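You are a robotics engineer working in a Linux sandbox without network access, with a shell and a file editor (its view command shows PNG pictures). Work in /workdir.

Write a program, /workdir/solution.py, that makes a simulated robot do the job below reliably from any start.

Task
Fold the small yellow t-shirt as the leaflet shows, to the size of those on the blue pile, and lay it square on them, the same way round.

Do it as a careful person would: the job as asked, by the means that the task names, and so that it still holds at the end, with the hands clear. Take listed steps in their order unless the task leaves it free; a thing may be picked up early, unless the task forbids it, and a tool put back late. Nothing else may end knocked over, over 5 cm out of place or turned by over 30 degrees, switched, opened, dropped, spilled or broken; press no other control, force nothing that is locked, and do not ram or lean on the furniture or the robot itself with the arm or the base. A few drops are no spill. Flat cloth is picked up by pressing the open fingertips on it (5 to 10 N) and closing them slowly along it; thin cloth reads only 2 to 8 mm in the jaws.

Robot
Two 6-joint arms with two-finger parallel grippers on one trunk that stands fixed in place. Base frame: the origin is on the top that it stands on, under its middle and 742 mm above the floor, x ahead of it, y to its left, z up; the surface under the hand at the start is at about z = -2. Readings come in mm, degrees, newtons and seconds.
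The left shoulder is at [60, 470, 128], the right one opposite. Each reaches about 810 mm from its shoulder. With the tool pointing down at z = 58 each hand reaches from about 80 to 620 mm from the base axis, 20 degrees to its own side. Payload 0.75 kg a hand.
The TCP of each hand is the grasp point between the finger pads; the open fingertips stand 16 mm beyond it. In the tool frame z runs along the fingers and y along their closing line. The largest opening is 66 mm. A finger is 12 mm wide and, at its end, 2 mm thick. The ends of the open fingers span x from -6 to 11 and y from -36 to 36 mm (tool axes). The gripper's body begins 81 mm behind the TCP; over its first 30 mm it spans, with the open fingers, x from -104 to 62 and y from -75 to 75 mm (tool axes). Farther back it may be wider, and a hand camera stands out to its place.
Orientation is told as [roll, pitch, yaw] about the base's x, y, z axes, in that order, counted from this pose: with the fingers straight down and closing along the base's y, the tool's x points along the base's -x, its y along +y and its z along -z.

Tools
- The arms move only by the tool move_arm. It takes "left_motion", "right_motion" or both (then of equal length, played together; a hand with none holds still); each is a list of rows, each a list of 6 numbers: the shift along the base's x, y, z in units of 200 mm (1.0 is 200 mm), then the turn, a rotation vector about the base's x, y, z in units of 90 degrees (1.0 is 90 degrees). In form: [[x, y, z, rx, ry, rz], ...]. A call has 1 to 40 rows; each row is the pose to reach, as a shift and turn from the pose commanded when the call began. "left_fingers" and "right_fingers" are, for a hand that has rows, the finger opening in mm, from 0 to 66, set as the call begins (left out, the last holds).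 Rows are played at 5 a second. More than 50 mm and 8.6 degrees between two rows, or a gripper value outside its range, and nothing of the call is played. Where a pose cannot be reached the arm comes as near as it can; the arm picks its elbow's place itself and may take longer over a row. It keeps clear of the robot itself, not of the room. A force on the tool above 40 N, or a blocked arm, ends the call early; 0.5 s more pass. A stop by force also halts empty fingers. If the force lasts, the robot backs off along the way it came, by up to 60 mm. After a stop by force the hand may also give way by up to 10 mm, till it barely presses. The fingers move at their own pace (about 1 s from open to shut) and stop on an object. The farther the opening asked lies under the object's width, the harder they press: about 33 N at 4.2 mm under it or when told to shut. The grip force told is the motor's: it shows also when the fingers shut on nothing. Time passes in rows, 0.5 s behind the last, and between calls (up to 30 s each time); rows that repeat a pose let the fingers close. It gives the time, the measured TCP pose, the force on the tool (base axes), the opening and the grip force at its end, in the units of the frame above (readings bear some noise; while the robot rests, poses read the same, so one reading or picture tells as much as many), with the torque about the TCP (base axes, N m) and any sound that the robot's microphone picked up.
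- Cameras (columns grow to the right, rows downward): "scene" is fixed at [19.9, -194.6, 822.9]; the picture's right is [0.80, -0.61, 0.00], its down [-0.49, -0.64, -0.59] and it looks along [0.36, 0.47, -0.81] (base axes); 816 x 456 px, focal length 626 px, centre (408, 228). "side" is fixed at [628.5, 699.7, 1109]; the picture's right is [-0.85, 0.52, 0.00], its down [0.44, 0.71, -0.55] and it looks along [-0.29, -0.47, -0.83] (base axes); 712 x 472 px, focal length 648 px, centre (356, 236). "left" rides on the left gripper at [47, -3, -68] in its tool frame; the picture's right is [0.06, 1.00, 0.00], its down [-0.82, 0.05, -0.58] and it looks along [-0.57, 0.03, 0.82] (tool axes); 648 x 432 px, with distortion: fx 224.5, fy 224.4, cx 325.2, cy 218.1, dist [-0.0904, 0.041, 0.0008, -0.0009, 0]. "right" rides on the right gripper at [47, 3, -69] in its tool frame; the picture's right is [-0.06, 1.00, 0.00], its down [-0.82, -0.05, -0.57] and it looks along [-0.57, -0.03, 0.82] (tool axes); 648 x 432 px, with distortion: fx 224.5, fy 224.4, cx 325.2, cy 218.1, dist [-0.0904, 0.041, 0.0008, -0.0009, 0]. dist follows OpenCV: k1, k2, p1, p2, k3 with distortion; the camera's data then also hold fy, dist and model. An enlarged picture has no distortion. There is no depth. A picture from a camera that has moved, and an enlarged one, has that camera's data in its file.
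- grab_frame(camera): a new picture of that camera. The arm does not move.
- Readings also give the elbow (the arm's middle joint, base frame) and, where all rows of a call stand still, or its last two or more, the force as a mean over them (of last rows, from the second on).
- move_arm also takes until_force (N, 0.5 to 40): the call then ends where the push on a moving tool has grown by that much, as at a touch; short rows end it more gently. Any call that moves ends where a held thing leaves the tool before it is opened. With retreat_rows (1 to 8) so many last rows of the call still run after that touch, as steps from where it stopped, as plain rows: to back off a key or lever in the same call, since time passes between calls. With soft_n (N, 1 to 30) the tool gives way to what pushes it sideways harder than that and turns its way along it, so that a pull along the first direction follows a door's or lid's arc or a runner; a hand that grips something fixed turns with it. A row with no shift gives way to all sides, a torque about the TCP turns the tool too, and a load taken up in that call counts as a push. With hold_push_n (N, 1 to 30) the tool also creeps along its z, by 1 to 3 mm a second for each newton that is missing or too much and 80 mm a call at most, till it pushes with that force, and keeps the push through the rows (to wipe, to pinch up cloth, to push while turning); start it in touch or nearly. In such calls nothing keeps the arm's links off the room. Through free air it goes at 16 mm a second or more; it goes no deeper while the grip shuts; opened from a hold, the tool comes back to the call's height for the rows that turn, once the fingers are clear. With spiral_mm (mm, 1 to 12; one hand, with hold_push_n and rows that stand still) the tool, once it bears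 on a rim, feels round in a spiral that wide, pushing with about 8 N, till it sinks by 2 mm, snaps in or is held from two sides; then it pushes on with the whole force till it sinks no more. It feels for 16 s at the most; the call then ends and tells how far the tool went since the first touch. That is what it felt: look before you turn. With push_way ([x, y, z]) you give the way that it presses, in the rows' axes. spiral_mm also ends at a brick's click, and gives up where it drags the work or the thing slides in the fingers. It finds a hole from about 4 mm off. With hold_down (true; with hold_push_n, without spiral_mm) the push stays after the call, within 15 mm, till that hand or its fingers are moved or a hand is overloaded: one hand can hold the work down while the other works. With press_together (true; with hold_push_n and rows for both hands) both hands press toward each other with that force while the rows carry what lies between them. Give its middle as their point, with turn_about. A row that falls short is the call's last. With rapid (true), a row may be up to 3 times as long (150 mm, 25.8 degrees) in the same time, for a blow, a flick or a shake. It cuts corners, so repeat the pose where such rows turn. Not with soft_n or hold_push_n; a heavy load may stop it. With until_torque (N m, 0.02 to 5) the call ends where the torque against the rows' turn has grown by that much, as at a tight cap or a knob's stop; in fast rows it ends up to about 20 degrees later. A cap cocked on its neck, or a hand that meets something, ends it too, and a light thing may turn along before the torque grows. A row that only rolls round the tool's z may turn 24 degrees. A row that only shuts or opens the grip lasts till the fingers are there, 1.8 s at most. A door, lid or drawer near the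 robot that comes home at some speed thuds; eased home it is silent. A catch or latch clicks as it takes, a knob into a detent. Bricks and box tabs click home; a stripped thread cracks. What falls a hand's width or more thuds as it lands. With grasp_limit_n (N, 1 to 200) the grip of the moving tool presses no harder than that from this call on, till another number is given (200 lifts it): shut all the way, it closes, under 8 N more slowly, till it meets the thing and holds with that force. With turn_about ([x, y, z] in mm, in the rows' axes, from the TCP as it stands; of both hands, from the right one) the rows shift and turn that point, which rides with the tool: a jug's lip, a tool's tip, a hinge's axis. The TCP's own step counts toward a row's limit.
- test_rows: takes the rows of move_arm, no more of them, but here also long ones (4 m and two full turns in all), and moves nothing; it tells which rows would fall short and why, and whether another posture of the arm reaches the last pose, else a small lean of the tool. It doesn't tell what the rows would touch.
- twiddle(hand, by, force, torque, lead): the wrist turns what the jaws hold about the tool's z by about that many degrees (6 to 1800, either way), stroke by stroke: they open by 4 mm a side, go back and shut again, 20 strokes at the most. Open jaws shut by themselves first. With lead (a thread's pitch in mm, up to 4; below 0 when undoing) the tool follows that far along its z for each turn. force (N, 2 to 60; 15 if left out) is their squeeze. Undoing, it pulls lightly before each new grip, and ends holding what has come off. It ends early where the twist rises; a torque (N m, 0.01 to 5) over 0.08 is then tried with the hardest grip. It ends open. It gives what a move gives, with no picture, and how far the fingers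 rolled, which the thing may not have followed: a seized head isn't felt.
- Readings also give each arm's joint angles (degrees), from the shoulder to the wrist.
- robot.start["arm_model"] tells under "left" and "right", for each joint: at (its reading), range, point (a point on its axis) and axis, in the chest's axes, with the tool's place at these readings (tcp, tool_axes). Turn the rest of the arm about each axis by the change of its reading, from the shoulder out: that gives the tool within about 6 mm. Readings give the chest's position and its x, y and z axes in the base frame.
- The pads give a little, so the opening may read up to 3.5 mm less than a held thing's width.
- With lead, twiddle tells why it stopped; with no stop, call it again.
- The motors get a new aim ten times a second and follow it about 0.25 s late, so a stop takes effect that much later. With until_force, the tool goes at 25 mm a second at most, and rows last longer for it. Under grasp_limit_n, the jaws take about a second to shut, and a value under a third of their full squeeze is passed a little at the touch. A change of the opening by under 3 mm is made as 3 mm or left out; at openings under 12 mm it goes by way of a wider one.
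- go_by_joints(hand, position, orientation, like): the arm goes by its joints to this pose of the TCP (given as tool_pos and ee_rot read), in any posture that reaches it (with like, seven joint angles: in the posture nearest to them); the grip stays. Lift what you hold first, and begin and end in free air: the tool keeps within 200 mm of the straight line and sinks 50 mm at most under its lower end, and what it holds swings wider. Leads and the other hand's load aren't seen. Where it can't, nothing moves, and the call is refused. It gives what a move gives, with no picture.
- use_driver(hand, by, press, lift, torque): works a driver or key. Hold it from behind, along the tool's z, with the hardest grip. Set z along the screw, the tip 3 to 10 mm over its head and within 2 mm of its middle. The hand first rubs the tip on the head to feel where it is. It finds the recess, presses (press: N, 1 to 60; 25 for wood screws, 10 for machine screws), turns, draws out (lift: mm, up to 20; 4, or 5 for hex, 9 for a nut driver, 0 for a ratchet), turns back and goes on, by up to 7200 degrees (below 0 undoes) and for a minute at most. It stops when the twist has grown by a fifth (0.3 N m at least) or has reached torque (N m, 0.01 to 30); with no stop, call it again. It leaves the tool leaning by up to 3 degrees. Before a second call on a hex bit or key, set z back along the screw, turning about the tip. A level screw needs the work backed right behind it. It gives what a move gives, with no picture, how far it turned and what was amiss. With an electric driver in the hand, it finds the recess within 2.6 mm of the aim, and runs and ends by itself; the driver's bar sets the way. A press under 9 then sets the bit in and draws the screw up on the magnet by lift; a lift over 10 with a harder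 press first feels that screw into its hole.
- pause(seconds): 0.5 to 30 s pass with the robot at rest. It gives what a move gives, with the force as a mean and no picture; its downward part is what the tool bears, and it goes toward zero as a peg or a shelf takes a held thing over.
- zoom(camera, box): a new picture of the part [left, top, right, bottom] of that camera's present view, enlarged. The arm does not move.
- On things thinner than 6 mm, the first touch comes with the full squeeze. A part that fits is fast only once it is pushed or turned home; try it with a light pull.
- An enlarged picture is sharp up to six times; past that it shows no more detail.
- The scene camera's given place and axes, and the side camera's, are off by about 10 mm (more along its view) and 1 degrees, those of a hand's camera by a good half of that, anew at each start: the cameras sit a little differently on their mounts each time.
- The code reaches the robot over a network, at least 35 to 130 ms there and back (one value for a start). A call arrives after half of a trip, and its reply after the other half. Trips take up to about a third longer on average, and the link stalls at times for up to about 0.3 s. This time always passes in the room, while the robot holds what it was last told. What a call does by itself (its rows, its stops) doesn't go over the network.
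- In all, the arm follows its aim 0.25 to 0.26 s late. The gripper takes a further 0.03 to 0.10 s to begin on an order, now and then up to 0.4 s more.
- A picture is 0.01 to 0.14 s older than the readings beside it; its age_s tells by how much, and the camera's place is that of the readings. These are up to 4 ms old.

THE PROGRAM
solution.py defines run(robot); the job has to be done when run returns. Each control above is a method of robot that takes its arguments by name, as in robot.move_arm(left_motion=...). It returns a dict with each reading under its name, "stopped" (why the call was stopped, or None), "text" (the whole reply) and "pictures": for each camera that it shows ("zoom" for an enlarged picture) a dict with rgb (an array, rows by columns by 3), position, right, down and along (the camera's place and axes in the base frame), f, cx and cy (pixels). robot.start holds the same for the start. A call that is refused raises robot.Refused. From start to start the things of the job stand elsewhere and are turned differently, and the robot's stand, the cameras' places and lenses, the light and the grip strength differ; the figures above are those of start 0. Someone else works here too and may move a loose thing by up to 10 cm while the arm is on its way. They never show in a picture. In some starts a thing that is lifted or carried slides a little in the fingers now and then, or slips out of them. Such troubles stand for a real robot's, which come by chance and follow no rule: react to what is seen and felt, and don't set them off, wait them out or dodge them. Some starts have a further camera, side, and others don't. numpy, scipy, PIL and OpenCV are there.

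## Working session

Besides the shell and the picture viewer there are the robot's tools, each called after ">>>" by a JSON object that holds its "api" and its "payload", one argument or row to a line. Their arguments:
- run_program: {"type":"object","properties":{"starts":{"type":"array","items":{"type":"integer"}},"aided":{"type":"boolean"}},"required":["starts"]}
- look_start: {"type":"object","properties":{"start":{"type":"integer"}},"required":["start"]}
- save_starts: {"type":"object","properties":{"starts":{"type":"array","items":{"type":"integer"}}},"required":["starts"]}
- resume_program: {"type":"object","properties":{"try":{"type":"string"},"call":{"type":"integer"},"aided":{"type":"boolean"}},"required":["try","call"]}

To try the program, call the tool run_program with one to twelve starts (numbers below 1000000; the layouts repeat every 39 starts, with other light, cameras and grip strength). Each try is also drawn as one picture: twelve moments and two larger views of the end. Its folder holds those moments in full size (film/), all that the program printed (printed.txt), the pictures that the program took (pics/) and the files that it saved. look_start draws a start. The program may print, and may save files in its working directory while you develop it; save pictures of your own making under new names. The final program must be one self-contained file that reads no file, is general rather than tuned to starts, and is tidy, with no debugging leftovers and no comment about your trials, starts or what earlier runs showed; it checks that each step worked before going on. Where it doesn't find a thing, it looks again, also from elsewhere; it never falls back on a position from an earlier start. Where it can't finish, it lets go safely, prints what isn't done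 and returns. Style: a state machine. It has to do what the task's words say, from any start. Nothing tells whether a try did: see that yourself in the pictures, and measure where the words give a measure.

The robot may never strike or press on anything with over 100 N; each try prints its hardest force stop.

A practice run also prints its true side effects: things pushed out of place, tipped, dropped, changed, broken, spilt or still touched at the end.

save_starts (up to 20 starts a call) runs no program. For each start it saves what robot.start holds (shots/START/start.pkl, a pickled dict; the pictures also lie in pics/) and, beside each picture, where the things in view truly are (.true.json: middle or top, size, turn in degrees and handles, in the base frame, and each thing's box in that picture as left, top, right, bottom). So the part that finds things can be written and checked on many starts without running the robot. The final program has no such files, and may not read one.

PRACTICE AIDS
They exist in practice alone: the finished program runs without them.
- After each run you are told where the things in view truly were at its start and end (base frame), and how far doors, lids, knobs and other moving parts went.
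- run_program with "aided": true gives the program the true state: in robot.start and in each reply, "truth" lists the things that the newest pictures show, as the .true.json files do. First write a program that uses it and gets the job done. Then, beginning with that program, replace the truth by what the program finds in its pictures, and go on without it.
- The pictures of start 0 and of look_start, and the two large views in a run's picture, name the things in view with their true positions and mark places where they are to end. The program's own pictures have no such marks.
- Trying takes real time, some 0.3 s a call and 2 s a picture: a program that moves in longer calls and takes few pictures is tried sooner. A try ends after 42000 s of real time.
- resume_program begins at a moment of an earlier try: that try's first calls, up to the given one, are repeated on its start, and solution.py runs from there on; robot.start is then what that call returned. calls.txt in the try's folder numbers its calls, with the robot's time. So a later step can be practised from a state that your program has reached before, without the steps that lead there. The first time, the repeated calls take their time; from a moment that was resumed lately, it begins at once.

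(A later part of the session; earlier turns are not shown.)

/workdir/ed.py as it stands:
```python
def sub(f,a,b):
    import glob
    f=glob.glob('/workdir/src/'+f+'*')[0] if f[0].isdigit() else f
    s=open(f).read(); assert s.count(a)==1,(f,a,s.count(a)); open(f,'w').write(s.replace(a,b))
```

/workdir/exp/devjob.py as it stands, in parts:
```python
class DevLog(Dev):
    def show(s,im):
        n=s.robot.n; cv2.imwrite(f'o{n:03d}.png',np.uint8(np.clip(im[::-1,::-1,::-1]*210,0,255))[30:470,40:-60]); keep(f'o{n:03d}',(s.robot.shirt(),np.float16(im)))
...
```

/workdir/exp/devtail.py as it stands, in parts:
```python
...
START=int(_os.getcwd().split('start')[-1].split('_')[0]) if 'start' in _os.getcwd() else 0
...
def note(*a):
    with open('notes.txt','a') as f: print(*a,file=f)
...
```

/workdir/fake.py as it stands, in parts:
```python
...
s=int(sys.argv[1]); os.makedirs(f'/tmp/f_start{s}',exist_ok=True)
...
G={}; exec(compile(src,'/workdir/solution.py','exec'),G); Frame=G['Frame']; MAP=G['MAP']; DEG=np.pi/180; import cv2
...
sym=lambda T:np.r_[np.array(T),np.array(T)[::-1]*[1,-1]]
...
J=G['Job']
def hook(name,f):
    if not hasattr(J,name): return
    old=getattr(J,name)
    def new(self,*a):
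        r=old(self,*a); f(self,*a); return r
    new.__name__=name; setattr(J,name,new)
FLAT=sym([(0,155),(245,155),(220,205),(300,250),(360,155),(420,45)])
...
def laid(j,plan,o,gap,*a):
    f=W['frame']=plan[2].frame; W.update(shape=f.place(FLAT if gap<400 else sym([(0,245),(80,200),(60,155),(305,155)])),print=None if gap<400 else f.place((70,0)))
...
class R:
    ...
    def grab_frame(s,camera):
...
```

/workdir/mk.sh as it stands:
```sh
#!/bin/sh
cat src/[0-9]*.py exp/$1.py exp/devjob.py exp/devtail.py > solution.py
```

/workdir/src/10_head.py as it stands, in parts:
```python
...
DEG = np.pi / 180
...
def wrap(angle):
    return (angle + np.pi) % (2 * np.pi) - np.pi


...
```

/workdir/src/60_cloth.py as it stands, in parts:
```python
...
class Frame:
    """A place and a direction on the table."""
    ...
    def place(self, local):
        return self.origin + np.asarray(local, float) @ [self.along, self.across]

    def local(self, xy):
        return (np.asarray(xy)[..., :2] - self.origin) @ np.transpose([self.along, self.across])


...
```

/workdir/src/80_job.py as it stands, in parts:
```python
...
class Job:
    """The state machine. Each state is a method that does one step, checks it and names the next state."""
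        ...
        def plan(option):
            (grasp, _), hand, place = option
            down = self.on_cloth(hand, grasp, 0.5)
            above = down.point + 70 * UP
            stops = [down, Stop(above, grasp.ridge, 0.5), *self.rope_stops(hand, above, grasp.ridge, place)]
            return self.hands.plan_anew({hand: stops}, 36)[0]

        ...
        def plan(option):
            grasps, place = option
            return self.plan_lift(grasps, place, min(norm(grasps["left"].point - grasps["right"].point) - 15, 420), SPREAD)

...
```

```bash
cd /workdir && cat src/10_head.py src/50_arms.py src/60_cloth.py src/65_room.py
```

```text
"""Folds the yellow t-shirt as the leaflet shows and lays it on the blue pile.

Lengths are in mm and in the base frame, angles in radians unless a name says otherwise.
A pose is a pair (point between the fingertips, tool axes as columns).
"""
import itertools
from collections import namedtuple

import cv2
import numpy as np
from scipy import ndimage
from scipy.optimize import least_squares
from scipy.spatial.transform import Rotation
from scipy.stats import theilslopes

HANDS = ("left", "right")
OTHER = {"left": "right", "right": "left"}
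SIDE = {"left": 1.0, "right": -1.0}
UP = np.array([0.0, 0.0, 1.0])
DEG = np.pi / 180


# ---------------------------------------------------------------- small geometry

def norm(v):
    return np.linalg.norm(v, axis=-1)


def unit(v):
    v = np.asarray(v, float)
    return v / (norm(v)[..., None] + 1e-12)


def heading(angle):
    return np.array([np.cos(angle), np.sin(angle)])


def bearing(v):
    return np.arctan2(v[1], v[0])


def normal(v):
    return np.array([-v[1], v[0]])


def wrap(angle):
    return (angle + np.pi) % (2 * np.pi) - np.pi


def at_height(xy, z):
    xy = np.asarray(xy, float)[..., :2]
    return np.concatenate([xy, np.broadcast_to(z, xy.shape[:-1])[..., None]], -1)


def turn(vector):
    return Rotation.from_rotvec(vector).as_matrix()


def turn_between(first, second):
    return Rotation.from_matrix(second @ np.swapaxes(first, -1, -2)).as_rotvec()


# ---------------------------------------------------------------- moving the arms

def in_rows(paths, step, swing):
    """Poses along the hands' joint paths of equal length, no farther apart than step and swing."""
    rows = {hand: [] for hand in paths}
    for k in range(1, max(map(len, paths.values()))):
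        for count in itertools.count(2):
            parts = {hand: forward(hand, np.linspace(path[k - 1], path[k], count))
                     for hand, path in paths.items()}
            if all(norm(np.diff(points, axis=0)).max() <= step
                   and norm(turn_between(axes[:-1], axes[1:])).max() <= swing
                   for points, axes in parts.values()):
                break
        for hand, (points, axes) in parts.items():
            rows[hand] += zip(points[1:], axes[1:])
    return rows


class Arms:
    """Moves the hands to true poses, allowing for the offsets of the joints' readings."""

    def __init__(self, robot):
        self.robot, self.reply = robot, robot.start
        self.errors = {hand: np.zeros(len(ERROR_SPREAD)) for hand in HANDS}
        self.command = {hand: read_pose(self.reply, hand) for hand in HANDS}

    def joints(self, hand):
        return inverse(hand, *self.command[hand]) + self.errors[hand][:6]

    def aim(self, hand):
        return forward(hand, self.joints(hand))

    def pose(self, hand):
        return forward(hand, inverse(hand, *read_pose(self.reply, hand)) + self.errors[hand][:6])

    def force(self, hand):
        return np.array(self.reply[hand + "_ft_force"])

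    def opening(self, hand):
        return self.reply[hand + "_gripper_width"]

    def play(self, paths, fingers=None, step=45.0, **options):
        """Plays a joint path for each hand named; returns None, or why it ended early."""
        rapid = step > 48
        paths = {hand: np.array([self.joints(hand), *path]) - self.errors[hand][:6]
                 for hand, path in paths.items()}
        rows = in_rows(paths, step, (20 if rapid else 8.3) * DEG)
        if rapid:
            options["rapid"] = True
        for hand in rows:
            width = fingers.get(hand) if isinstance(fingers, dict) else fingers
            if width is not None:
                options[hand + "_fingers"] = float(width)
        for begin in range(0, max(map(len, rows.values())), 40):
            for hand, path in rows.items():
                point, axes = self.command[hand]
                options[hand + "_motion"] = [
                    np.r_[(p - point - TCP_TO_TIP * (a - axes)[:, 2]) / 200,
                          turn_between(axes, a) / (90 * DEG)].tolist()
                    for p, a in path[begin:begin + 40]]
            self.reply = self.robot.move_arm(**options)
            fault = self.reply["stopped"]
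            for hand, path in rows.items():
                wanted, reached = path[:begin + 40][-1], read_pose(self.reply, hand)
                short = hand + " hand out of reach" in self.reply["text"]
                self.command[hand] = reached if short or self.reply["stopped"] else wanted
                if short and norm(reached[0] - wanted[0]) > 30:
                    fault = fault or "the %s hand cannot reach there" % hand
            if fault:
                return fault
        return None

    def pressed(self, hand, depth):
        """After the hand has crept to a force: its command lies about this far beyond where it stands."""
        point, axes = self.command[hand]
        beyond = (point - read_pose(self.reply, hand)[0]) @ axes[:, 2]
        self.command[hand] = point + (depth - beyond) * axes[:, 2], axes

    def view(self, hand):
        view = View(hand, self.robot.grab_frame(camera=hand)["pictures"][hand], self.reply)
        view.correct(self.errors[hand])
        return view



# ---------------------------------------------------------------- the shirt's shape

# The flat shirt in its own frame: u runs from the hem to the collar, v across from the middle.
HALF_HEM, SHIRT_LENGTH = 155.0, 420.0
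HALF_BODY = np.array([(0, HALF_HEM), (360, HALF_HEM), (SHIRT_LENGTH, 45)])
SLEEVE = np.array([(245, HALF_HEM), (220, 205), (300, 250), (360, HALF_HEM)])
CUFF = np.array([266.0, 214.0])


class Frame:
    """A place and a direction on the table."""

    def __init__(self, origin, angle):
        self.origin, self.angle = np.array(origin, float), angle
        self.along, self.across = heading(angle), normal(heading(angle))

    def place(self, local):
        return self.origin + np.asarray(local, float) @ [self.along, self.across]

    def local(self, xy):
        return (np.asarray(xy)[..., :2] - self.origin) @ np.transpose([self.along, self.across])


def along_polyline(corners, step):
    corners = np.asarray(corners, float)
    return np.concatenate([np.linspace(a, b, 1 + int(norm(a - b) / step), endpoint=False)
                           for a, b in zip(corners, corners[1:])])


class Outline:
    """What a thing covers of the table."""

    def __init__(self, grid, mask):
        self.grid, self.mask = grid, mask
        self.points = grid.xy[mask]
        self.area = len(self.points) * grid.cell ** 2
        inside, outside = (cv2.distanceTransform(np.uint8(part), cv2.DIST_L2, 5) for part in (mask, ~mask))
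        self.field = cv2.GaussianBlur(inside - outside - (mask - 0.5), (0, 0), 1) * grid.cell
        contour = max(cv2.findContours(np.uint8(mask), cv2.RETR_EXTERNAL, cv2.CHAIN_APPROX_NONE)[0], key=len)
        self.rim = grid.place(contour[:, 0])
        self.bends = grid.place(cv2.approxPolyDP(contour, 7 / grid.cell, True)[:, 0])

    def depth(self, xy):
        """How far inside the outline these places lie."""
        return self.grid.sample(self.field, xy)

    def inward(self, tip, reach=40):
        """The way into the cloth from a place on its rim, and the share of the cloth around that place."""
        near = self.points[norm(self.points - tip) < reach]
        return unit(near.mean(0) - tip), len(near) * self.grid.cell ** 2 / (np.pi * reach ** 2)

    def farthest(self, way, around, reach):
        near = self.rim[norm(self.rim - around) < max(reach, norm(self.rim - around).min() + 5)]
        return near[np.argmax(near @ way)]

    def inside(self, near, inset):
        """The place this far inside the rim, where the rim is nearest."""
        edge = self.rim[norm(self.rim - near).argmin()]
        return edge + inset * self.inward(edge, 20)[0]

    def tips(self):
        """The outline's corners, each with the share of cloth around it."""
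        shares = [self.inward(bend)[1] for bend in self.bends]
        return [(bend, share) for bend, share in zip(self.bends, shares) if share < 0.43]

    def fit(self, frame, rim, stiffness=10.0):
        """Moves the frame so that these points of its own, a little sheared or widened, lie on the rim.

        Gives the frame and the points' depths.
        """
        def misfit(x):
            bent = rim + np.outer(rim[:, 1], x[3:]) / HALF_HEM
            return np.r_[self.depth(Frame(frame.origin + x[:2], frame.angle + x[2] / 200).place(bent)),
                         np.tile(x[3:], 20) * stiffness / 10]
        x = least_squares(misfit, np.zeros(5), loss="cauchy", f_scale=3, max_nfev=30).x
        return Frame(frame.origin + x[:2], frame.angle + x[2] / 200), misfit(x)[:len(rim)]


def find_hem(cloth):
    """The frame of the straight end that looks most like the hem, and how well it does (0 to 1)."""
    sides = [along_polyline([(5, side * HALF_HEM), (170, side * HALF_HEM)], 10) for side in (1, -1)]
    end = along_polyline([(0, 5 - HALF_HEM), (0, HALF_HEM)], 10)
    best = (None, 0.0)
    for (a, _), (b, _) in itertools.permutations(cloth.tips(), 2):
        frame = Frame((a + b) / 2, bearing(normal(b - a)))
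        if not 250 < norm(a - b) < 345 or cloth.depth(frame.place((80, 0))) < 30:
            continue
        frame, depths = cloth.fit(frame, np.concatenate([*sides, end]), 1.5)
        parts = np.split(np.exp(-(depths / 10) ** 2), [len(sides[0]), 2 * len(sides[0])])
        u, v = frame.local(cloth.rim).T
        beyond = np.maximum(-u, abs(v) - HALF_HEM)[u < 165].max(initial=0)
        likeness = np.prod([part.mean() for part in parts]) ** (1 / 3) * np.exp(-(beyond / 45) ** 4)
        best = max(best, (frame, likeness), key=lambda found: found[1])
    return best


# A folded thing: the frame at the middle of its square end, its size, and how far its outline is off square.
Block = namedtuple("Block", "frame length width bulge dent")


def fit_block(outline, angle):
    """Measures a folded shirt whose collar points about that way."""
    frame = Frame(outline.points.mean(0), angle)
    for _ in range(4):
        u, v = frame.local(outline.rim).T
        band = (u > u.min() + 25) & (u < u.max() - 45) & (abs(v) > 40)
        sides = [band & (v * sign > 0) for sign in (1, -1)]
        if min(side.sum() for side in sides) < 10:
            raise Trouble("it has no straight sides")
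        slope = np.mean([theilslopes(v[side][::3], u[side][::3])[0] for side in sides])
        frame = Frame(frame.origin, frame.angle + slope)
    left, right = (np.median(v[side]) for side in sides)
    foot = (u < 0) & (v < left - 20) & (v > right + 20)
    if not foot.any():
        raise Trouble("it has no straight end")
    end = np.median(u[foot])
    beyond = np.maximum.reduce([v - left, right - v, end - u])
    return Block(Frame(frame.place((end, (left + right) / 2)), frame.angle), u.max() - end, left - right,
                 beyond.max(), -beyond[band | foot].min())


# ---------------------------------------------------------------- the other things on the table

MAP = Grid((-180, -520), (600, 560), 1.5)
CARD_LEAN, CARD_HALF_WIDTH, CARD_HEIGHT = 28 * DEG, 210.0, 265.0


def find_leaflet(points, table):
    """The frame at the middle of the leaflet's foot, pointing to its back, from points on its print."""
    height = points[:, 2] - table
    points = points[(height > 12) & (height < CARD_HEIGHT) & (points[:, 0] > 250) & (norm(points) < 900)]
    if len(points) < 80:
        return None
    setback = (points[:, 2] - table) * np.tan(CARD_LEAN)
    votes = []
    for angle in np.arange(-50, 50) * DEG:
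        feet = np.sort(points[:, :2] @ heading(angle) - setback)
        counts = np.searchsorted(feet, feet + 12) - np.arange(len(feet))
        votes.append((counts.max(), angle, feet[counts.argmax()] + 6))
    _, angle, foot = max(votes)
    frame = Frame(foot * heading(angle), angle)
    u, v = frame.local(points).T
    on_card = abs(u - setback) < 10
    on_card &= abs(v - np.median(v[on_card])) < 1.5 * CARD_HALF_WIDTH
    if on_card.sum() < 80 or np.ptp(points[on_card, 2]) < 80:
        return None
    slope, shift = np.polyfit(v[on_card], (u - setback)[on_card], 1)
    middle = np.sort(v[on_card])[[2, -3]].mean()
    return Frame(frame.place((shift + slope * middle, middle)), angle - slope)


def leaflet_box(frame, table):
    axes = spin(2, frame.angle) @ spin(1, CARD_LEAN)
    return Box(at_height(frame.origin, table) + axes @ [60, 0, 150], axes, (60, CARD_HALF_WIDTH + 10, 155))


def find_pile(views, z):
    """The pile's top as a block, from views that have the whole of it between them."""
    blue, seen = 0, 0
    for view in views:
        image, clear = view.colours(MAP, z)
        blue, seen = blue + (is_blue(image) & clear), seen + clear
    mask = ndimage.binary_fill_holes(largest_part(grown(grown(grown(blue > 0.7 * seen, 2), -5), 3)))
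    if not 25000 < mask.sum() * MAP.cell ** 2 < 70000:
        return None
    outline = Outline(MAP, mask)
    corners = cv2.boxPoints(cv2.minAreaRect(np.float32(outline.rim)))
    frame = Frame(corners.mean(0), bearing(max(np.diff(corners, axis=0), key=norm)))
    u, v = frame.local(outline.points).T
    shade = np.log(mosaic(views, MAP, z)[..., 2] + 0.02)
    lines = abs(cv2.GaussianBlur(shade, (0, 0), 1.5) - cv2.GaussianBlur(shade, (0, 0), 4))[mask]

    def collar_signs(depth):
        """The collar's end has sloping shoulders, and the collar's seams show near it."""
        return np.log(lines[(depth > 18) & (depth < 60) & (abs(v) < 50)].mean()) - 2 * np.log((depth < 16).sum())

    turned = collar_signs(u - u.min()) > collar_signs(u.max() - u)
    return fit_block(outline, frame.angle + np.pi * turned)


def height_of(block, points):
    """The height of a folded thing's top, from the points in space that lie on it."""
    u, v = block.frame.local(points).T
    on_top = (u > 15) & (u < block.length - 25) & (abs(v) < block.width / 2 - 15) & (abs(points[:, 2] - 50) < 50)
    return np.median(points[on_top, 2]) if on_top.sum() >= 5 else None


def pile_box(pile, table, top):
    return Box(at_height(pile.frame.place((pile.length / 2, 0)), (table + top) / 2), spin(2, pile.frame.angle),
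               (pile.length / 2 + 3, pile.width / 2 + 5, (top - table) / 2))


def find_far_edge(views, table):
    return 420.0
```

```bash
cd /workdir && cat fake.py exp/devjob.py exp/devtail.py exp/r1.py rowm.py pick.py ed.py
```

```text
# kinematic dry run of solution.py with drawn shapes: catches plain bugs and reach problems before a slow try
import sys,os,pickle,glob,numpy as np
sys.path.insert(0,'/workdir'); from tr import truth
from scipy.spatial.transform import Rotation as Rot
s=int(sys.argv[1]); os.makedirs(f'/tmp/f_start{s}',exist_ok=True)
st=pickle.load(open(f'shots/{s%39}/start.pkl','rb')); th=truth(s%39)
src=open('solution.py').read(); os.chdir(f'/tmp/f_start{s}'); open('notes.txt','w'); [os.remove(f) for f in glob.glob('o*')]
G={}; exec(compile(src,'/workdir/solution.py','exec'),G); Frame=G['Frame']; MAP=G['MAP']; DEG=np.pi/180; import cv2
p=([t for t in th if 'blue' in t['name']]+[dict(centre=[40,-210],yaw=-93)])[0]; PF=Frame(p['centre'][:2],p['yaw']*DEG+np.pi/2)
l=([t for t in th if t['name']=='leaflet']+[dict(centre=[-300,0] if PF.origin[1]>0 else [450,20],yaw=-100)])[0]; a=l['yaw']*DEG+np.pi/2; W={'leaf':Frame(np.array(l['centre'][:2])-94*G['heading'](a),a)}
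def pts():
    r=np.random.rand(600,2); z=r[:,0]*240+15
    return np.r_[np.c_[W['leaf'].place(np.c_[z*np.tan(28*DEG),r[:,1]*410-205]),z],np.c_[PF.place(r*140-70),z*0+34]]
G['calibrate']=lambda V,F:({h:np.zeros(12) for h in F},pts()); G['points_in_space']=lambda V:pts()
sym=lambda T:np.r_[np.array(T),np.array(T)[::-1]*[1,-1]]
c=[t for t in th if 'yellow' in t['name']]; W['shape']=Frame(c[0]['centre'][:2] if c else(150,130),1.).place([(-90,-80),(-90,80),(60,90),(130,0),(60,-90)]); W['print']=None
J=G['Job']
def hook(name,f):
    if not hasattr(J,name): return
    old=getattr(J,name)
    def new(self,*a):
        r=old(self,*a); f(self,*a); return r
    new.__name__=name; setattr(J,name,new)
FLAT=sym([(0,155),(245,155),(220,205),(300,250),(360,155),(420,45)])
hook('slide_leaflet',lambda j,g:(W.update(leaf=g),j.set_leaflet(g)))
hook('string_out',lambda j:W.update(shape=j.places['rope'][0].frame.place([(0,220),(70,0),(0,-210),(-70,0)])))
def laid(j,plan,o,gap,*a):
    f=W['frame']=plan[2].frame; W.update(shape=f.place(FLAT if gap<400 else sym([(0,245),(80,200),(60,155),(305,155)])),print=None if gap<400 else f.place((70,0)))
hook('lift_and_lay',laid)
oldlook=J.look
def look(j,height=4.):
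    if height==8: W['shape']=W['frame'].place(sym([(0,90),(395,90),(420,45)]))
    if height==14: W['shape']=W['frame'].place(sym([(200,90),(395,90),(420,45)]))
    return oldlook(j,height)
J.look=look
class R:
    class Refused(Exception): pass
    start=st; o=dict(st,pictures={})
    def move_arm(s,**kw):
        o=s.o=dict(s.o); o['stopped']=None
        for h in('left','right'):
            if h+'_motion' in kw:
                p0=np.array(o[h+'_tool_pos']); r0=Rot.from_euler('xyz',o[h+'_ee_rot'],degrees=True)
                for r in np.array(kw[h+'_motion']):
                    o[h+'_tool_pos']=list(p0+200*r[:3]); o[h+'_ee_rot']=list((Rot.from_rotvec(r[3:]*np.pi/2)*r0).as_euler('xyz',degrees=True))
                    q=G['inverse'](h,*G['read_pose'](o,h))
                    if np.any(q<G['JOINT_LOW']-.04)|np.any(q>G['JOINT_HIGH']+.04): print('limit',round(o['time']),h,np.degrees(q).round())
                P=G['read_pose'](o,h)[0]; onp=(abs(PF.local(P))<[118,100]).all(); o[h+'_ft_force']=[0,0,12*(P[2]<40*onp)]
                n=len(kw[h+'_motion'])
                if h+'_fingers' in kw:
                    if o[h+'_gripper_width']==3 and onp and kw[h+'_fingers']>3: W.update(shape=PF.place(sym([(-110,90),(90,90),(110,45)])),print=PF.place((0,0)))
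                    o[h+'_gripper_width']=max(3,kw[h+'_fingers'])
        o['time']+=.2*n+.6+3*('hold_push_n' in kw); return o
    def grab_frame(s,camera):
        q=st['pictures'].get(camera,st['pictures']['scene']); p=dict(q)
        if camera in('left','right'):
            a,A=G['read_pose'](st,camera); b,B=G['read_pose'](s.o,camera)
            p['position']=b+B@A.T@(q['position']-a)
            for k in('right','down','along'): p[k]=B@A.T@q[k]
            v=G['View'](camera,p,s.o); yy,xx=np.mgrid[:432:2,:648:2]; px=np.c_[xx.ravel(),yy.ravel()]+.5; im=np.zeros((216,324,3),np.uint8)+200
            def paint(poly,z,c): im[MAP.sample(np.float32(MAP.fill(poly)),v.on_level(px,z)).reshape(216,324)>.5]=c
            paint(PF.place(sym([(-109,89),(88,89),(109,45)])),34,(60,100,170)); z=50 if np.abs(W['shape'].mean(0)-PF.origin).max()<60 else 4; paint(W['shape'],z,(200,170,60))
            if W['print'] is not None: paint(W['print']+np.array([(-20,-20),(20,0),(-20,20)]),z,(60,70,120))
            im=im.repeat(2,0).repeat(2,1); im[200:,200:240]=0; im[200:,400:440]=0; p['rgb']=im
        return dict(pictures={camera:p})
G['Arms'].pressed=lambda *a:None
r=R(); G['run'](r); print(s,s%39,'time',round(r.o['time']))

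class DevLog(Dev):
    def show(s,im):
        n=s.robot.n; cv2.imwrite(f'o{n:03d}.png',np.uint8(np.clip(im[::-1,::-1,::-1]*210,0,255))[30:470,40:-60]); keep(f'o{n:03d}',(s.robot.shirt(),np.float16(im)))
    def look(s,*a):
        c=Dev.look(s,*a); s.show(s.sight.image); return c
    def choose_places(s):
        Dev.choose_places(s); note('places',{k:(v[0].frame.origin,round(v[0].frame.angle/DEG),round(v[0].cost,1)) for k,v in s.places.items()},'level',s.hands.level,'pile',s.pile.frame.place((s.pile.length/2,0)),round(s.pile.frame.angle/DEG),np.array([*s.pile[1:],s.pile_top]),'leaflet',s.leaflet and (s.leaflet.origin,round(s.leaflet.angle/DEG)))
        keep('cal',(s.arms.errors,s.hands.white,s.hands.fingers,None))
    def assess(s):
        n=Dev.assess(s); h,l=find_hem(s.sight.cloth); note('ROUND',s.rounds,'area',int(s.sight.cloth.area),'like',round(l,2),'len',h and h.local(s.sight.cloth.rim).max(0),'print',s.print_shows(),'->',n.__name__); return n
    def recover(s,state,t):
        note('TROUBLE',state.__name__,t,_tb.format_exc().split('\n')[3:-2:2] if isinstance(t,NoWay) else ''); return Dev.recover(s,state,t)
def run(robot): DevLog(robot).run()

# ======== development only
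import pickle as _pk, time as _tm, os as _os, sys as _sys, traceback as _tb
np.set_printoptions(precision=1,suppress=True,linewidth=220)
START=int(_os.getcwd().split('start')[-1].split('_')[0]) if 'start' in _os.getcwd() else 0
_LOG=[]
def note(*a):
    with open('notes.txt','a') as f: print(*a,file=f)
def keep(name,obj): _pk.dump(obj,open(name+'.pkl','wb'))
class Proxy:
    def __init__(s,r): s.r=r; s.start=r.start; s.Refused=r.Refused; s.t0=_tm.time(); s.truth=r.start.get('truth',[]); s.n=0
    def __getattr__(s,name):
        def call(**kw):
            o=getattr(s.r,name)(**kw); s.n+=1
            pics=o.get('pictures') or {}
            for c,p in pics.items(): cv2.imwrite(f'c{s.n:03d}_{c}.png',np.ascontiguousarray(p['rgb'][...,::-1]),[cv2.IMWRITE_PNG_COMPRESSION,1])
            _LOG.append((name,kw,{**o,'pictures':{c:{k:v for k,v in p.items() if k!='rgb'} for c,p in pics.items()}}))
            if o.get('truth'): s.truth=o['truth']
            if name=='move_arm':
                hs=[h for h in HANDS if h+'_motion' in kw]
                note(f"#{s.n} {o['time']:.1f}s/{_tm.time()-s.t0:.0f} rows {len(kw[hs[0]+'_motion'])}",*[f"{h[0]}:{read_pose(o,h)[0].round().astype(int)} F{np.array(o[h+'_ft_force'])} w{o[h+'_gripper_width']}/{o[h+'_finger_force']:.0f}" for h in hs],(o['stopped'] or '')[:70])
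                for l in o['text'].split('\n'):
                    if not any(k in l for k in('left_','right_','chest','time:','joints allow','stopped in')): note('   !!',l)
            elif pics: note(f'#{s.n} pic',*pics)
            return o
        return call
    def shirt(s):
        for t in s.truth:
            if 'yellow' in t['name']:
                note('  truth own',np.int_(t['own_corners']).tolist(),'neck',t['neck'],'open',t['lies_open'],'top',t['top_z'],{k:v for k,v in t.items() if k not in('own_corners','neck','lies_open','top_z','name','centre','corners','box')}); return t
_run=run
def run(robot):
    p=Proxy(robot)
    try: _run(p)
    except Exception: note(_tb.format_exc()); print(_tb.format_exc()[-90:])
    finally: keep('log',_LOG)
import re as _re
class Dev(Job):
    def restore(s,run,call):
        d='/workdir/runs/'+run; cal=_pk.load(open(d+'/cal.pkl','rb')); s.arms.errors,s.hands.white,s.hands.fingers=cal[:3]
        t=[l for l in open(d+'/notes.txt') if l.startswith('places')][-1].replace('np.float64','').replace('None','0 0 0'); x=[float(v) for v in _re.findall(r'-?\d+\.?\d*',t)]
        flat=Frame(x[8:10],x[10]*DEG); s.hands.level=dict(left=x[12],right=x[13]); s.planner.table=(x[12]+x[13])/2
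        s.pile=Block(Frame(np.array(x[14:16])-x[17]/2*heading(x[16]*DEG),x[16]*DEG),*x[17:21]); s.pile_top=x[21]; s.planner.things['pile']=pile_box(s.pile,s.planner.table,s.pile_top+5)
        s.set_leaflet(Frame(x[22:24],x[24]*DEG) if x[22] else None); s.places={'flat':[Place(flat,1,0)]}
        X,Y=np.clip(flat.place((210,0)),[200,-110],[280,110])
        for h in HANDS:
            p,A=s.arms.command[h]; s.arms.command[h]=p+6*UP,A
    def arc(s,h,a,crease,yaw,allow=10,z1=14,n=6,lean=.4,hf=.85):
        u,v=crease.local(a); R=-u; e=R-allow
        return [s.on_cloth(h,Grasp(a,yaw),1,lean*crease.along)]+[Stop(at_height(crease.place(((u+e)/2-(e-u)/2*np.cos(t),v)),s.hands.level[h]+z1*t/np.pi+hf*R*np.sin(t)),yaw,1,False,lean*crease.along*np.cos(t)) for t in np.linspace(0,np.pi,n+1)[1:]]
    def snap(s):
        for c in('scene','side'):
            if c in s.cams: s.robot.grab_frame(camera=c)
    def fold(s,P,crease,opening=30,yaw=0,**k):
        H=s.hands; W={h:s.arc(h,p,crease,crease.angle+np.pi/2+yaw,**k) for h,p in P.items()}; Q=s.pinch(H.plan_anew(W,opening)[0],opening)
        W={h:s.arc(h,H.tips(h)[:2],crease,crease.angle+np.pi/2+yaw,**k)[1:] for h in P}; Q=H.plan_on(W); n=len(W[list(P)[0]])//2
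        H.go({h:q[:n] for h,q in Q.items()},step=35); s.snap(); H.go({h:q[n:] for h,q in Q.items()},step=35)
        H.settle({h:w[-1].point for h,w in W.items()}); s.snap(); H.let_go(W,22)
    def run(s):
        t=s.robot.start['time']; note(_os.getcwd(),t); s.cams=['scene']; H=s.hands
        run={'1050':150,'1020':131,'1031':81}; r=[k for k in run if k in _os.getcwd()][0]; s.restore('010_start'+r,run[r])
        c=s.look(); fr=find_hem(c)[0]; sd={h:np.sign(fr.across[1])*SIDE[h] for h in HANDS}; F=89
        cr=lambda g:Frame(fr.place((0,g*F)),fr.angle-g*np.pi/2)
        def edge(u,g):
            R=fr.local(s.sight.cloth.rim); R=R[(abs(R[:,0]-u)<6)&(R[:,1]*g>0)]; return fr.place((u,g*(abs(R[:,1]).max()-8)))
        def cuff(g):
            R=fr.local(s.sight.cloth.rim)*[1,g]; R=R[(R[:,0]>190)&(R[:,0]<390)&(R[:,1]>0)]; d=heading(105*DEG); e=R[R@d>(R@d).max()-20]; return fr.place((e.mean(0)-9*d)*[1,g])
        L,R=sd['left'],sd['right']
        if r=='1050':
            s.fold({'left':edge(22,R),'right':cuff(R)},cr(R)); s.look()
            s.fold({'left':fr.place((235,L*143))},cr(L)); s.look()
        if r=='1020':
            s.fold({'left':edge(30,R),'right':fr.place((340,R*147))},cr(R)); s.look()
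            s.fold({'left':fr.place((290,L*150))},cr(L),allow=0); s.look()
        if r=='1031':
            s.fold({'right':edge(190,R)},cr(R),hf=1.); s.look()
            s.fold({'left':edge(215,L)},cr(L),opening=66,yaw=np.pi/2); s.look()
import sys,glob,cv2,numpy as np
# rowm.py out width pattern dirs... : one row per dir
out,w,pat=sys.argv[1],int(sys.argv[2]),sys.argv[3]; rows=[]
for d in sys.argv[4:]:
    ims=[]
    for f in sorted(glob.glob(d+'/'+pat)):
        a=cv2.imread(f); a=cv2.resize(a,(w,int(a.shape[0]*w/a.shape[1])),interpolation=cv2.INTER_AREA)
        cv2.putText(a,d.split('start')[-1]+' '+f.split('/')[-1][:-4],(2,11),0,.4,(0,0,255),1); ims.append(a)
    if ims:
        H=max(i.shape[0] for i in ims); rows.append(np.hstack([np.pad(i,((0,H-i.shape[0]),(0,0),(0,0))) for i in ims]))
W=max(r.shape[1] for r in rows); cv2.imwrite(out,np.vstack([np.pad(r,((0,2),(0,W-r.shape[1]),(0,0))) for r in rows]))
import sys,cv2,numpy as np,glob
# pick.py run cols scale start/name ...
run,cols,sc=sys.argv[1],int(sys.argv[2]),float(sys.argv[3]); ims=[]
for f in sys.argv[4:]:
  for g in sorted(glob.glob(f'runs/{run}_*'+f.replace('/','*/',1)+'*.png')):
    a=cv2.imread(g); w=int(620*sc); a=cv2.resize(a,(w,int(w*a.shape[0]/a.shape[1])),interpolation=cv2.INTER_AREA); c=np.zeros((int(440*sc),w,3),np.uint8); c[:len(a)]=a[:len(c)]
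    cv2.putText(c,g.split('start')[-1][:-4],(2,14),0,.5,(0,0,255),1); ims.append(c)
while len(ims)%cols: ims.append(ims[0]*0)
cv2.imwrite('v/a.png',np.vstack([np.hstack(ims[i:i+cols]) for i in range(0,len(ims),cols)]))
def sub(f,a,b):
    import glob
    f=glob.glob('/workdir/src/'+f+'*')[0] if f[0].isdigit() else f
    s=open(f).read(); assert s.count(a)==1,(f,a,s.count(a)); open(f,'w').write(s.replace(a,b))
```

```bash
cd /workdir && cat src/45_plan.py src/30_view.py; sed -n 302,330p src/80_job.py; cat exp/e6.py
```

```text
# ---------------------------------------------------------------- planning the hands' ways

class Trouble(Exception):
    """A step did not go as planned."""


class NoWay(Trouble):
    """The arms cannot do this without leaving their reach or touching something."""


Box = namedtuple("Box", "middle axes half")
ROBOT_PARTS = [Box(np.array([0, 0, 40.0]), spin(2, angle), (48, 22, 50))
               for angle in np.arange(4) * np.pi / 4]
ROBOT_PARTS += [Box(np.array([-115, 0, 460.0]), spin(1, -0.29), (32, 36, 400))]
ROBOT_PARTS += [Box(np.array([0, 472 * side, 0]), np.eye(3), (160, 110, 18)) for side in (1, -1)]
ROBOT_PARTS += [Box(np.array([0, 472 * side, 0]), np.eye(3), (135, 72, 160)) for side in (1, -1)]

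# A stop on a hand's way: the fingertips' place, the yaw wanted there (up to half turns), how much
# that yaw matters, whether both fingertips have to be level, and the lean wanted (a level vector).
Stop = namedtuple("Stop", "point yaw strict level lean", defaults=(1.0, False, (0.0, 0.0)))

TURNS, LEANS, LEAN_WAYS = np.array(
    [(yaw * DEG, lean * DEG, way) for yaw in range(0, 360, 15)
     for lean in (0, 10, 20, 28, 36, 44, 54, 66, 80, 95) for way in range(5 if lean else 1)]).T


def box_distance(box, points):
    outside = abs((points - box.middle) @ box.axes) - box.half
    return norm(np.maximum(outside, 0)) + np.minimum(outside.max(-1), 0)


def joint_room(q):
    """How far the joints are from their limits, and the elbow from sticking out over the robot's side."""
    elbow_in = 0.2 + np.sin(q[..., 1]) * abs(np.sin(q[..., 0]))
    return np.minimum(np.minimum(q - JOINT_LOW, JOINT_HIGH - q).min(-1), elbow_in)


def crowding(gap):
    return np.maximum(0, 1 - gap / 22) ** 2 + 50 * (gap < 2)


class Planner:
    """Chooses the tools' axes along the fingertips' ways, clear of the room and of each other."""

    def __init__(self):
        self.table, self.things = 0.0, {}

    def clearance(self, hand, balls):
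        balls, radii = balls[..., :-4, :], RADII[:-4]
        soft = balls[..., 2] - self.table + 8
        hard = np.full(soft.shape, np.inf)
        low, high = balls.reshape(-1, 3).min(0), balls.reshape(-1, 3).max(0)
        for name, box in [*enumerate(ROBOT_PARTS), *self.things.items()]:
            if box_distance(box, (low + high) / 2) > norm(high - low) / 2 + 70:
                continue
            if name == "pile":
                soft = np.minimum(soft, box_distance(box, balls))
            else:
                hard = np.minimum(hard, box_distance(box, balls))
        soft[..., :2] += 25
        return (np.minimum(soft, hard) - radii).min(-1)

    def choices(self, hand, stop, opening, most=220):
        """The joints, balls, costs and half turns of the best postures at a stop."""
        yaw, outward = stop.yaw + TURNS, azimuth(hand, stop.point)
        toward = np.choose(LEAN_WAYS.astype(int), [yaw, yaw + np.pi, outward, outward + 0.7, outward - 0.7])
        axes = tool_axes(yaw, LEANS, toward)
        q = inverse(hand, stop.point, axes)
        room = joint_room(q)
        if stop.level:
            above = inverse(hand, stop.point + 50 * UP, axes)
            usable = (LEAN_WAYS < 2) & (LEANS < 45 * DEG) & (abs(above - q).max(-1) < 0.8)
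            room = np.where(usable, np.minimum(room, joint_room(above)), -1)
        cost = (stop.strict * (wrap(2 * TURNS) / 2) ** 2 + 0.6 * norm((LEANS * heading(toward)).T - stop.lean) ** 2
                + np.maximum(0, 1 - room / 0.12) ** 2 + 0.03 * q[:, 3] ** 2)
        best = np.flatnonzero(room > 0)
        best = best[np.argsort(cost[best])[:2 * most]]
        if len(best) == 0:
            raise NoWay("out of the %s hand's reach" % hand)
        balls = body(hand, q[best], opening)
        cost = cost[best] + crowding(self.clearance(hand, balls))
        kept = np.argsort(cost)[:most]
        return q[best[kept]], balls[kept], cost[kept], np.cos(TURNS[best[kept]] + 0.01) < 0

    @staticmethod
    def cheapest(choices, others, start):
        """The cost, joints and balls of the smoothest cheap chain through the choices."""
        total, before, trail = np.zeros(1), None if start is None else start[None], []
        for k, (q, balls, cost, half_turn) in enumerate(choices):
            if others is not None:
                cost = cost + crowding(gap_between(balls, others[k]))
            change = total[None] + (0 if before is None else ((q[:, None] - before) ** 2).sum(-1) ** 1.5)
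            if k:
                change = change + 4 * (half_turn[:, None] != choices[k - 1][3])
            trail.append(np.broadcast_to(change.argmin(1), len(q)))
            total, before = cost + change.min(1), q
        picks = [total.argmin()]
        for back in trail[:0:-1]:
            picks.insert(0, back[picks[0]])
        return total.min(), *(np.array([c[part][k] for c, k in zip(choices, picks)]) for part in (0, 1))

    def plan(self, ways, starts, standing, opening=40.0):
        """Joint paths through the stops of one or both hands, and their cost for each stop.

        starts holds the joints of hands that go on from where they are; standing those of a hand at rest.
        """
        choices = {hand: [self.choices(hand, stop, opening) for stop in way] for hand, way in ways.items()}
        best = (np.inf, None)
        for first in ways:
            second, count = OTHER[first], len(ways[first])
            others = [body(second, standing[second], OPEN)] * count if second in standing else None
            paths, costs = {}, {}
            for hand in [first, second, first] if second in ways else [first]:
                costs[hand], paths[hand], others = self.cheapest(choices[hand], others, starts.get(hand))
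            best = min(best, (sum(costs.values()), paths), key=lambda found: found[0])
        if best[0] > 50 + count:
            raise NoWay("no room for the hands")
        return best[1], best[0] / count

    def free_way(self, start, end, opening):
        """Joint paths for both hands from start to end on which they touch nothing."""
        def gaps(paths):
            balls = {hand: body(hand, np.linspace(path[:-1], path[1:], 10), opening[hand])
                     for hand, path in paths.items()}
            return np.array([gap_between(*balls.values()).min()]
                            + [self.clearance(hand, balls[hand] - 25 * UP).min() for hand in HANDS])

        def raised(q):
            return np.r_[q[0], max(q[1] - 0.35, -1.0), q[2:]]

        def drawn_in(q):
            return np.r_[q[0], -0.6, 1.7, q[3:]]

        def detours(a, b):
            if a is b:
                return [[a] * 4]
            return [np.linspace(a, b, 4), [a, raised(a), raised(b), b], [a, a, a, b], [a, b, b, b],
                    [a, drawn_in(a), drawn_in(b), b]]

        wanted = np.minimum(14, np.minimum(*(gaps({hand: np.array([q[hand]] * 2) for hand in HANDS})
                                             for q in (start, end))) - 3)
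        options = sorted(itertools.product(*(enumerate(detours(start[hand], end[hand])) for hand in HANDS)),
                         key=lambda pair: pair[0][0] + pair[1][0])
        for pair in options:
            paths = {hand: np.array(path) for hand, (_, path) in zip(HANDS, pair)}
            if (gaps(paths) >= wanted).all():
                return paths
        raise NoWay("no free way")

# ---------------------------------------------------------------- pictures

class Grid:
    """A map of the table seen from above: rows run along x, columns along y."""

    def __init__(self, low, high, cell):
        self.low, self.cell = np.array(low, float), cell
        self.xy = np.stack(np.meshgrid(*(np.arange(a, b, cell) for a, b in zip(low, high)),
                                       indexing="ij"), -1)
        self.shape = self.xy.shape[:2]

    def pixel(self, xy):
        return ((np.asarray(xy)[..., :2] - self.low) / self.cell)[..., ::-1]

    def place(self, pixel):
        return self.low + self.cell * np.asarray(pixel)[..., ::-1]

    def sample(self, image, xy):
        index = np.moveaxis(np.atleast_2d(self.pixel(xy))[..., ::-1], -1, 0)
        values = ndimage.map_coordinates(image, index, order=1, mode="nearest", output=float)
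        return values.reshape(np.shape(xy)[:-1])

    def fill(self, polygon):
        image = np.zeros(self.shape, np.uint8)
        cv2.fillPoly(image, [np.int32(np.round(self.pixel(polygon) * 16))], 1, shift=4)
        return image > 0


def disc(radius):
    return cv2.getStructuringElement(cv2.MORPH_ELLIPSE, (2 * radius + 1,) * 2)


def grown(mask, radius):
    change = cv2.dilate if radius > 0 else cv2.erode
    return change(mask.astype(np.uint8), disc(abs(radius))) > 0


def largest_part(mask):
    labels, count = ndimage.label(mask)
    if count == 0:
        return mask
    return labels == 1 + np.argmax(np.bincount(labels.ravel())[1:])


class View:
    """A hand camera's picture with the camera's place."""

    def __init__(self, hand, picture, reply):
        self.hand, self.rgb = hand, np.ascontiguousarray(picture["rgb"])
        self.matrix = np.array([[picture["f"], 0, picture["cx"]],
                                [0, picture.get("fy", picture["f"]), picture["cy"]], [0, 0, 1.0]])
        self.dist = np.array(picture.get("dist", np.zeros(5)), float)
        self.position = np.array(picture["position"], float)
        self.axes = np.column_stack([picture[name] for name in ("right", "down", "along")])
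        point, axes = read_pose(reply, hand)
        self.joints = inverse(hand, point, axes)
        self.mount = (axes.T @ (self.position - point), axes.T @ self.axes)
        self.clear, self.white = np.ones(self.rgb.shape[:2], bool), np.full(3, 200.0)

    def correct(self, errors):
        """Moves the camera to its true place, given the joints' offsets and the mount's errors."""
        point, axes = forward(self.hand, self.joints + errors[:6])
        self.position = point + axes @ (self.mount[0] + errors[9:])
        self.axes = axes @ turn(errors[6:9]) @ self.mount[1]

    def project(self, points):
        local = (points - self.position) @ self.axes
        depth = np.maximum(local[..., 2], 1e-3)
        x, y = np.clip(local[..., 0] / depth, -9, 9), np.clip(local[..., 1] / depth, -9, 9)
        k1, k2, p1, p2, k3 = self.dist
        r = x * x + y * y
        gain = 1 + r * (k1 + r * (k2 + r * k3))
        bent = np.stack([x * gain + 2 * p1 * x * y + p2 * (r + 2 * x * x),
                         y * gain + 2 * p2 * x * y + p1 * (r + 2 * y * y)], -1)
        return np.clip(bent * np.diag(self.matrix)[:2] + self.matrix[:2, 2] - 0.5, -9999, 9999)

    def local_rays(self, pixels):
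        pixels = np.float64(pixels).reshape(-1, 1, 2) + 0.5
        flat = cv2.undistortPointsIter(pixels, self.matrix, self.dist, None, None, (3, 30, 1e-9))
        return unit(at_height(flat.reshape(-1, 2), 1.0))

    def on_level(self, pixels, z):
        rays = self.local_rays(pixels) @ self.axes.T
        return (self.position + rays * ((z - self.position[2]) / rays[:, 2])[:, None])[:, :2]

    def from_above(self, grid, z, *images):
        """The images of this view, laid on the level z of the grid."""
        pixels = np.float32(self.project(at_height(grid.xy, z)))
        return [cv2.remap(np.float32(image) if image.dtype == bool else image, pixels, None,
                          cv2.INTER_LINEAR) for image in images]

    def colours(self, grid, z):
        """The colours on the level z as shares of the table's white, and where they are seen."""
        image, clear = self.from_above(grid, z, np.float32((self.rgb + 4.0) / (self.white + 4)), self.clear)
        return image, clear > 0.99


def table_white(views):
    pixels = np.concatenate([view.rgb[:170:3, ::3].reshape(-1, 3) for view in views])
    return np.median(pixels[pixels.min(1) >= np.percentile(pixels.min(1), 60)], 0)


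def mosaic(views, grid, z):
    """The views joined on the level z, each place taken from those that see it most steeply."""
    total, weights = 0.0, 1e-9
    for view in views:
        image, seen = view.colours(grid, z)
        steepness = unit(at_height(grid.xy, z) - view.position)[..., 2]
        weight = np.minimum(cv2.distanceTransform(np.uint8(seen), cv2.DIST_L2, 3) / 12, 1) * steepness ** 12
        total, weights = total + image * weight[..., None], weights + weight
    return np.float32(total / weights[..., None])


def is_yellow(image):
    red, green, blue = np.moveaxis(cv2.GaussianBlur(image, (0, 0), 0.8), -1, 0)
    return (blue < 0.66 * np.minimum(red, 1.15 * green)) & (red > 0.12)


def is_blue(image):
    red, green, blue = np.moveaxis(cv2.GaussianBlur(image, (0, 0), 0.8), -1, 0)
    return (blue > 1.35 * red) & (blue > red + 0.12) & (blue > green)

    def far_pairs(self):
        """Pairs of corners so far apart that they are ends of the shirt, other than those last held."""
        pairs = []
        for (a, cost_a), (b, cost_b) in itertools.permutations(self.corners(), 2):
            span = norm(a.point - b.point)
            again = sum(min(norm(a.point - held), norm(b.point - held)) < 70 for held in self.last_held) == 2
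            if span > 375 and not again and unit(a.point - b.point)[1] > -0.2:
                pairs.append((cost_a + cost_b - span - 20 * unit(a.point - b.point)[1], {"left": a, "right": b}))
        return [pair for _, pair in sorted(pairs, key=lambda found: found[0])]

    def rope_stops(self, hand, start, ridge, place):
        """Lifts the shirt clear from the start and draws it out along the table."""
        side = place.left * SIDE[hand]
        too_far = max(0.0, norm(place.frame.place((0, -190 * side)) - SHOULDER[hand][:2]) - 645)
        top = at_height(place.frame.place((0, (too_far - 190) * side)), 520)
        end = at_height(place.frame.place((0, (too_far + 215) * side)), 50)
        self.last_held, self.tail, self.swap = [], top[:2], False
        return [Stop(point, ridge, 0.02) for point in [*between(start, top, 7), *between(top, end, 9)]]

    def string_out(self):
        """Hangs the shirt from one corner and lays it down lengthwise, so that its far end comes out."""
        middle, tail = self.sight.cloth.points.mean(0), self.tail
        corners = sorted(self.corners(), key=lambda corner: corner[1] + (
            -norm(corner[0].point - middle) if tail is None else norm(corner[0].point - tail)))
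        first = "left" if self.pile.frame.origin[1] < 0 else "right"

        def plan(option):
            (grasp, _), hand, place = option
            down = self.on_cloth(hand, grasp, 0.5)

def run(robot):
    A=Arms(robot); h='left'; Z=[[0]*6]
    def raw(n,**kw):
        A.reply=robot.move_arm(left_motion=Z*n,**kw); note('      ',kw,'aim-pose',A.aim(h)[0]-A.pose(h)[0])
    A.play({'right':[inverse('right',np.array([300,-420,300.]),tool_axes(0))]},step=60)
    t=[t for t in robot.truth if 'yellow' in t['name']][0]; c=np.array(t['centre'][:2]); g=np.array(t['own_corners'][3][:2]); g=g+unit(c-g)*25
    V=[dict(),dict(grasp_limit_n=30),dict(grasp_limit_n=18)][START%3]
    for k,(p,yaw) in enumerate((([250,350],1.),(g,bearing(c-g)),(g,bearing(c-g)),(g,bearing(c-g)))):
        yaw=wrap(2*(yaw+.6))/2-.6; R=tool_axes(yaw); at=lambda z: inverse(h,at_height(p,z),R)
        A.play({h:[at(100)]},40,step=70,grasp_limit_n=200); note('   free aim-pose',A.aim(h)[0]-A.pose(h)[0]); A.command[h]=(A.command[h][0]+UP*(A.pose(h)[0]-A.aim(h)[0]),A.command[h][1])
        A.play({h:[at(40),at(20)]})
        raw(3,hold_push_n=(2,5)[START%2]); raw(3,hold_push_n=(2,5)[START%2]); raw(1,hold_push_n=(2,5)[START%2],left_fingers=0,**V)
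        A.play({h:[at(50)]})
        if A.reply['left_finger_force']<17: raw(1,left_fingers=0,**V)
        A.play({h:[at(25)]}); raw(1,left_fingers=40)
```

```bash
cd /workdir && cat > exp/e8.py <<'EOF'

STARTS=[1170,1173,1178,1201,1175,1177,1193,1187,1207,1171,1176,1182]
class Dev(Job):
    def __init__(s,r):
        Job.__init__(s,r); K=s.K=STARTS.index(START) if START in STARTS else 0
        s.HEM_INSET=11; s.HEM_SLANT=[np.pi/4,-np.pi/4][K%2]; s.HEM_LEAN=.4; s.EASY_REACH=650; s.DRAG_CLEAR=15; s.SHOULDER_INSET=10; s.SLEEVE_REACH=228; s.SHORTER=0
        s.CARRY_GAP,s.CARRY_RIDGE,s.CARRY_INSET=[(125,0,10),(150,np.pi/4,12),(150,np.pi/2,14)][K%3]; s.CARRY_LEAN=.5; s.OVER=10; s.LAY_END=10; s.CARRY_OPENING=40
        note('K',K,{k:v for k,v in s.__dict__.items() if k.isupper()})
    def snap(s):
        s.robot.grab_frame(camera='scene')
    def blk(s,name,b,ref=None):
        note('BLOCK',name,b.frame.origin if ref is None else ref.local(b.frame.origin),round(wrap(b.frame.angle-(ref.angle if ref else 0))/DEG,1),np.array(b[1:]))
    def fold_hem(s):
        n=Job.fold_hem(s); s.blk('strip',s.strip); return n
    def check_pile(s):
        s.blk('packet',s.packet)
        try: n=Job.check_pile(s)
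        finally: s.show(s.sight.image)
        s.blk('laid',s.packet,s.pile.frame); s.blk('pile',s.pile); return n
EOF
python3 - <<'EOF'
from ed import sub
f='/workdir/fake.py'
sub(f,'''def laid(j,plan,o,gap,*a):
    f=W['frame']=plan[2].frame; W.update(shape=f.place(FLAT if gap<400 else sym([(0,245),(80,200),(60,155),(305,155)])),print=None if gap<400 else f.place((70,0)))
hook('lift_and_lay',laid)
oldlook=J.look
def look(j,height=4.):
    if height==8: W['shape']=W['frame'].place(sym([(0,90),(395,90),(420,45)]))
    if height==14: W['shape']=W['frame'].place(sym([(200,90),(395,90),(420,45)]))
    return oldlook(j,height)
J.look=look
''','''def laid(j,place,ridges,gap,lay):
    f=W['frame']=place.frame; W['half']={1:HF,-1:HF}; W.update(shape=f.place(FLAT if lay.gap<400 else sym([(0,245),(80,200),(60,155),(305,155)])),print=None)
HF=np.array([(0,155),(245,155),(220,205),(300,250),(360,155),(420,45)]); H1=np.array([(0,90),(245,90),(280,130),(340,125),(360,90),(395,90),(420,45)]); H2=np.array([(0,90),(395,90),(420,45)])
hook('lay_down',laid)
def folded(j,paths,crease,fold,drag=(0,0),*a):
    f=W['frame']=Frame(W['frame'].origin+drag,W['frame'].angle); g=np.sign(f.local(crease.origin)[1])
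    if fold is G['HEM_FOLD']: W['shape']=f.place(sym([(203,90),(395,90),(420,45)])); return
    W['half'][g]=H1 if fold is G['SIDE_FOLD'] else H2; W['shape']=f.place(np.r_[W['half'][1],W['half'][-1][::-1]*[1,-1]])
hook('fold_over',folded)
''')
EOF
./mk.sh e8; nproc; for s in 1170 1173 1178 1201 1175 1177 1193 1187 1207 1171 1176 1182; do (OMP_NUM_THREADS=1 python3 fake.py $s > /tmp/fk$s.txt 2>&1 &) ; done; sleep 200; tail -n 5 /tmp/fk1*.txt
```

```text
2
==> /tmp/fk1170.txt <==
fold_side: the hands cannot make the fold where the shirt lies
fold_side: the hands cannot make the fold where the shirt lies
fold_side: the hands cannot make the fold where the shirt lies
1170 0 time 310

==> /tmp/fk1171.txt <==
1171 1 time 205

==> /tmp/fk1173.txt <==
fold_side: the hands cannot make the fold where the shirt lies
fold_side: the hands cannot make the fold where the shirt lies
fold_side: the hands cannot make the fold where the shirt lies
1173 3 time 343

==> /tmp/fk1175.txt <==
assess: no free way
assess: no free way
assess: no free way
string_out: no free way
1175 5 time 267

==> /tmp/fk1176.txt <==
1176 6 time 174

==> /tmp/fk1177.txt <==
1177 7 time 213

==> /tmp/fk1178.txt <==
fold_side: the hands cannot make the fold where the shirt lies
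fold_side: the hands cannot make the fold where the shirt lies
fold_side: the hands cannot make the fold where the shirt lies
1178 8 time 307

==> /tmp/fk1182.txt <==
1182 12 time 178

==> /tmp/fk1187.txt <==
1187 17 time 180

==> /tmp/fk1193.txt <==
1193 23 time 214

==> /tmp/fk1201.txt <==
fold_side: the hands cannot make the fold where the shirt lies
fold_side: the hands cannot make the fold where the shirt lies
fold_side: the hands cannot make the fold where the shirt lies
1201 31 time 305

==> /tmp/fk1207.txt <==
1207 37 time 178
```

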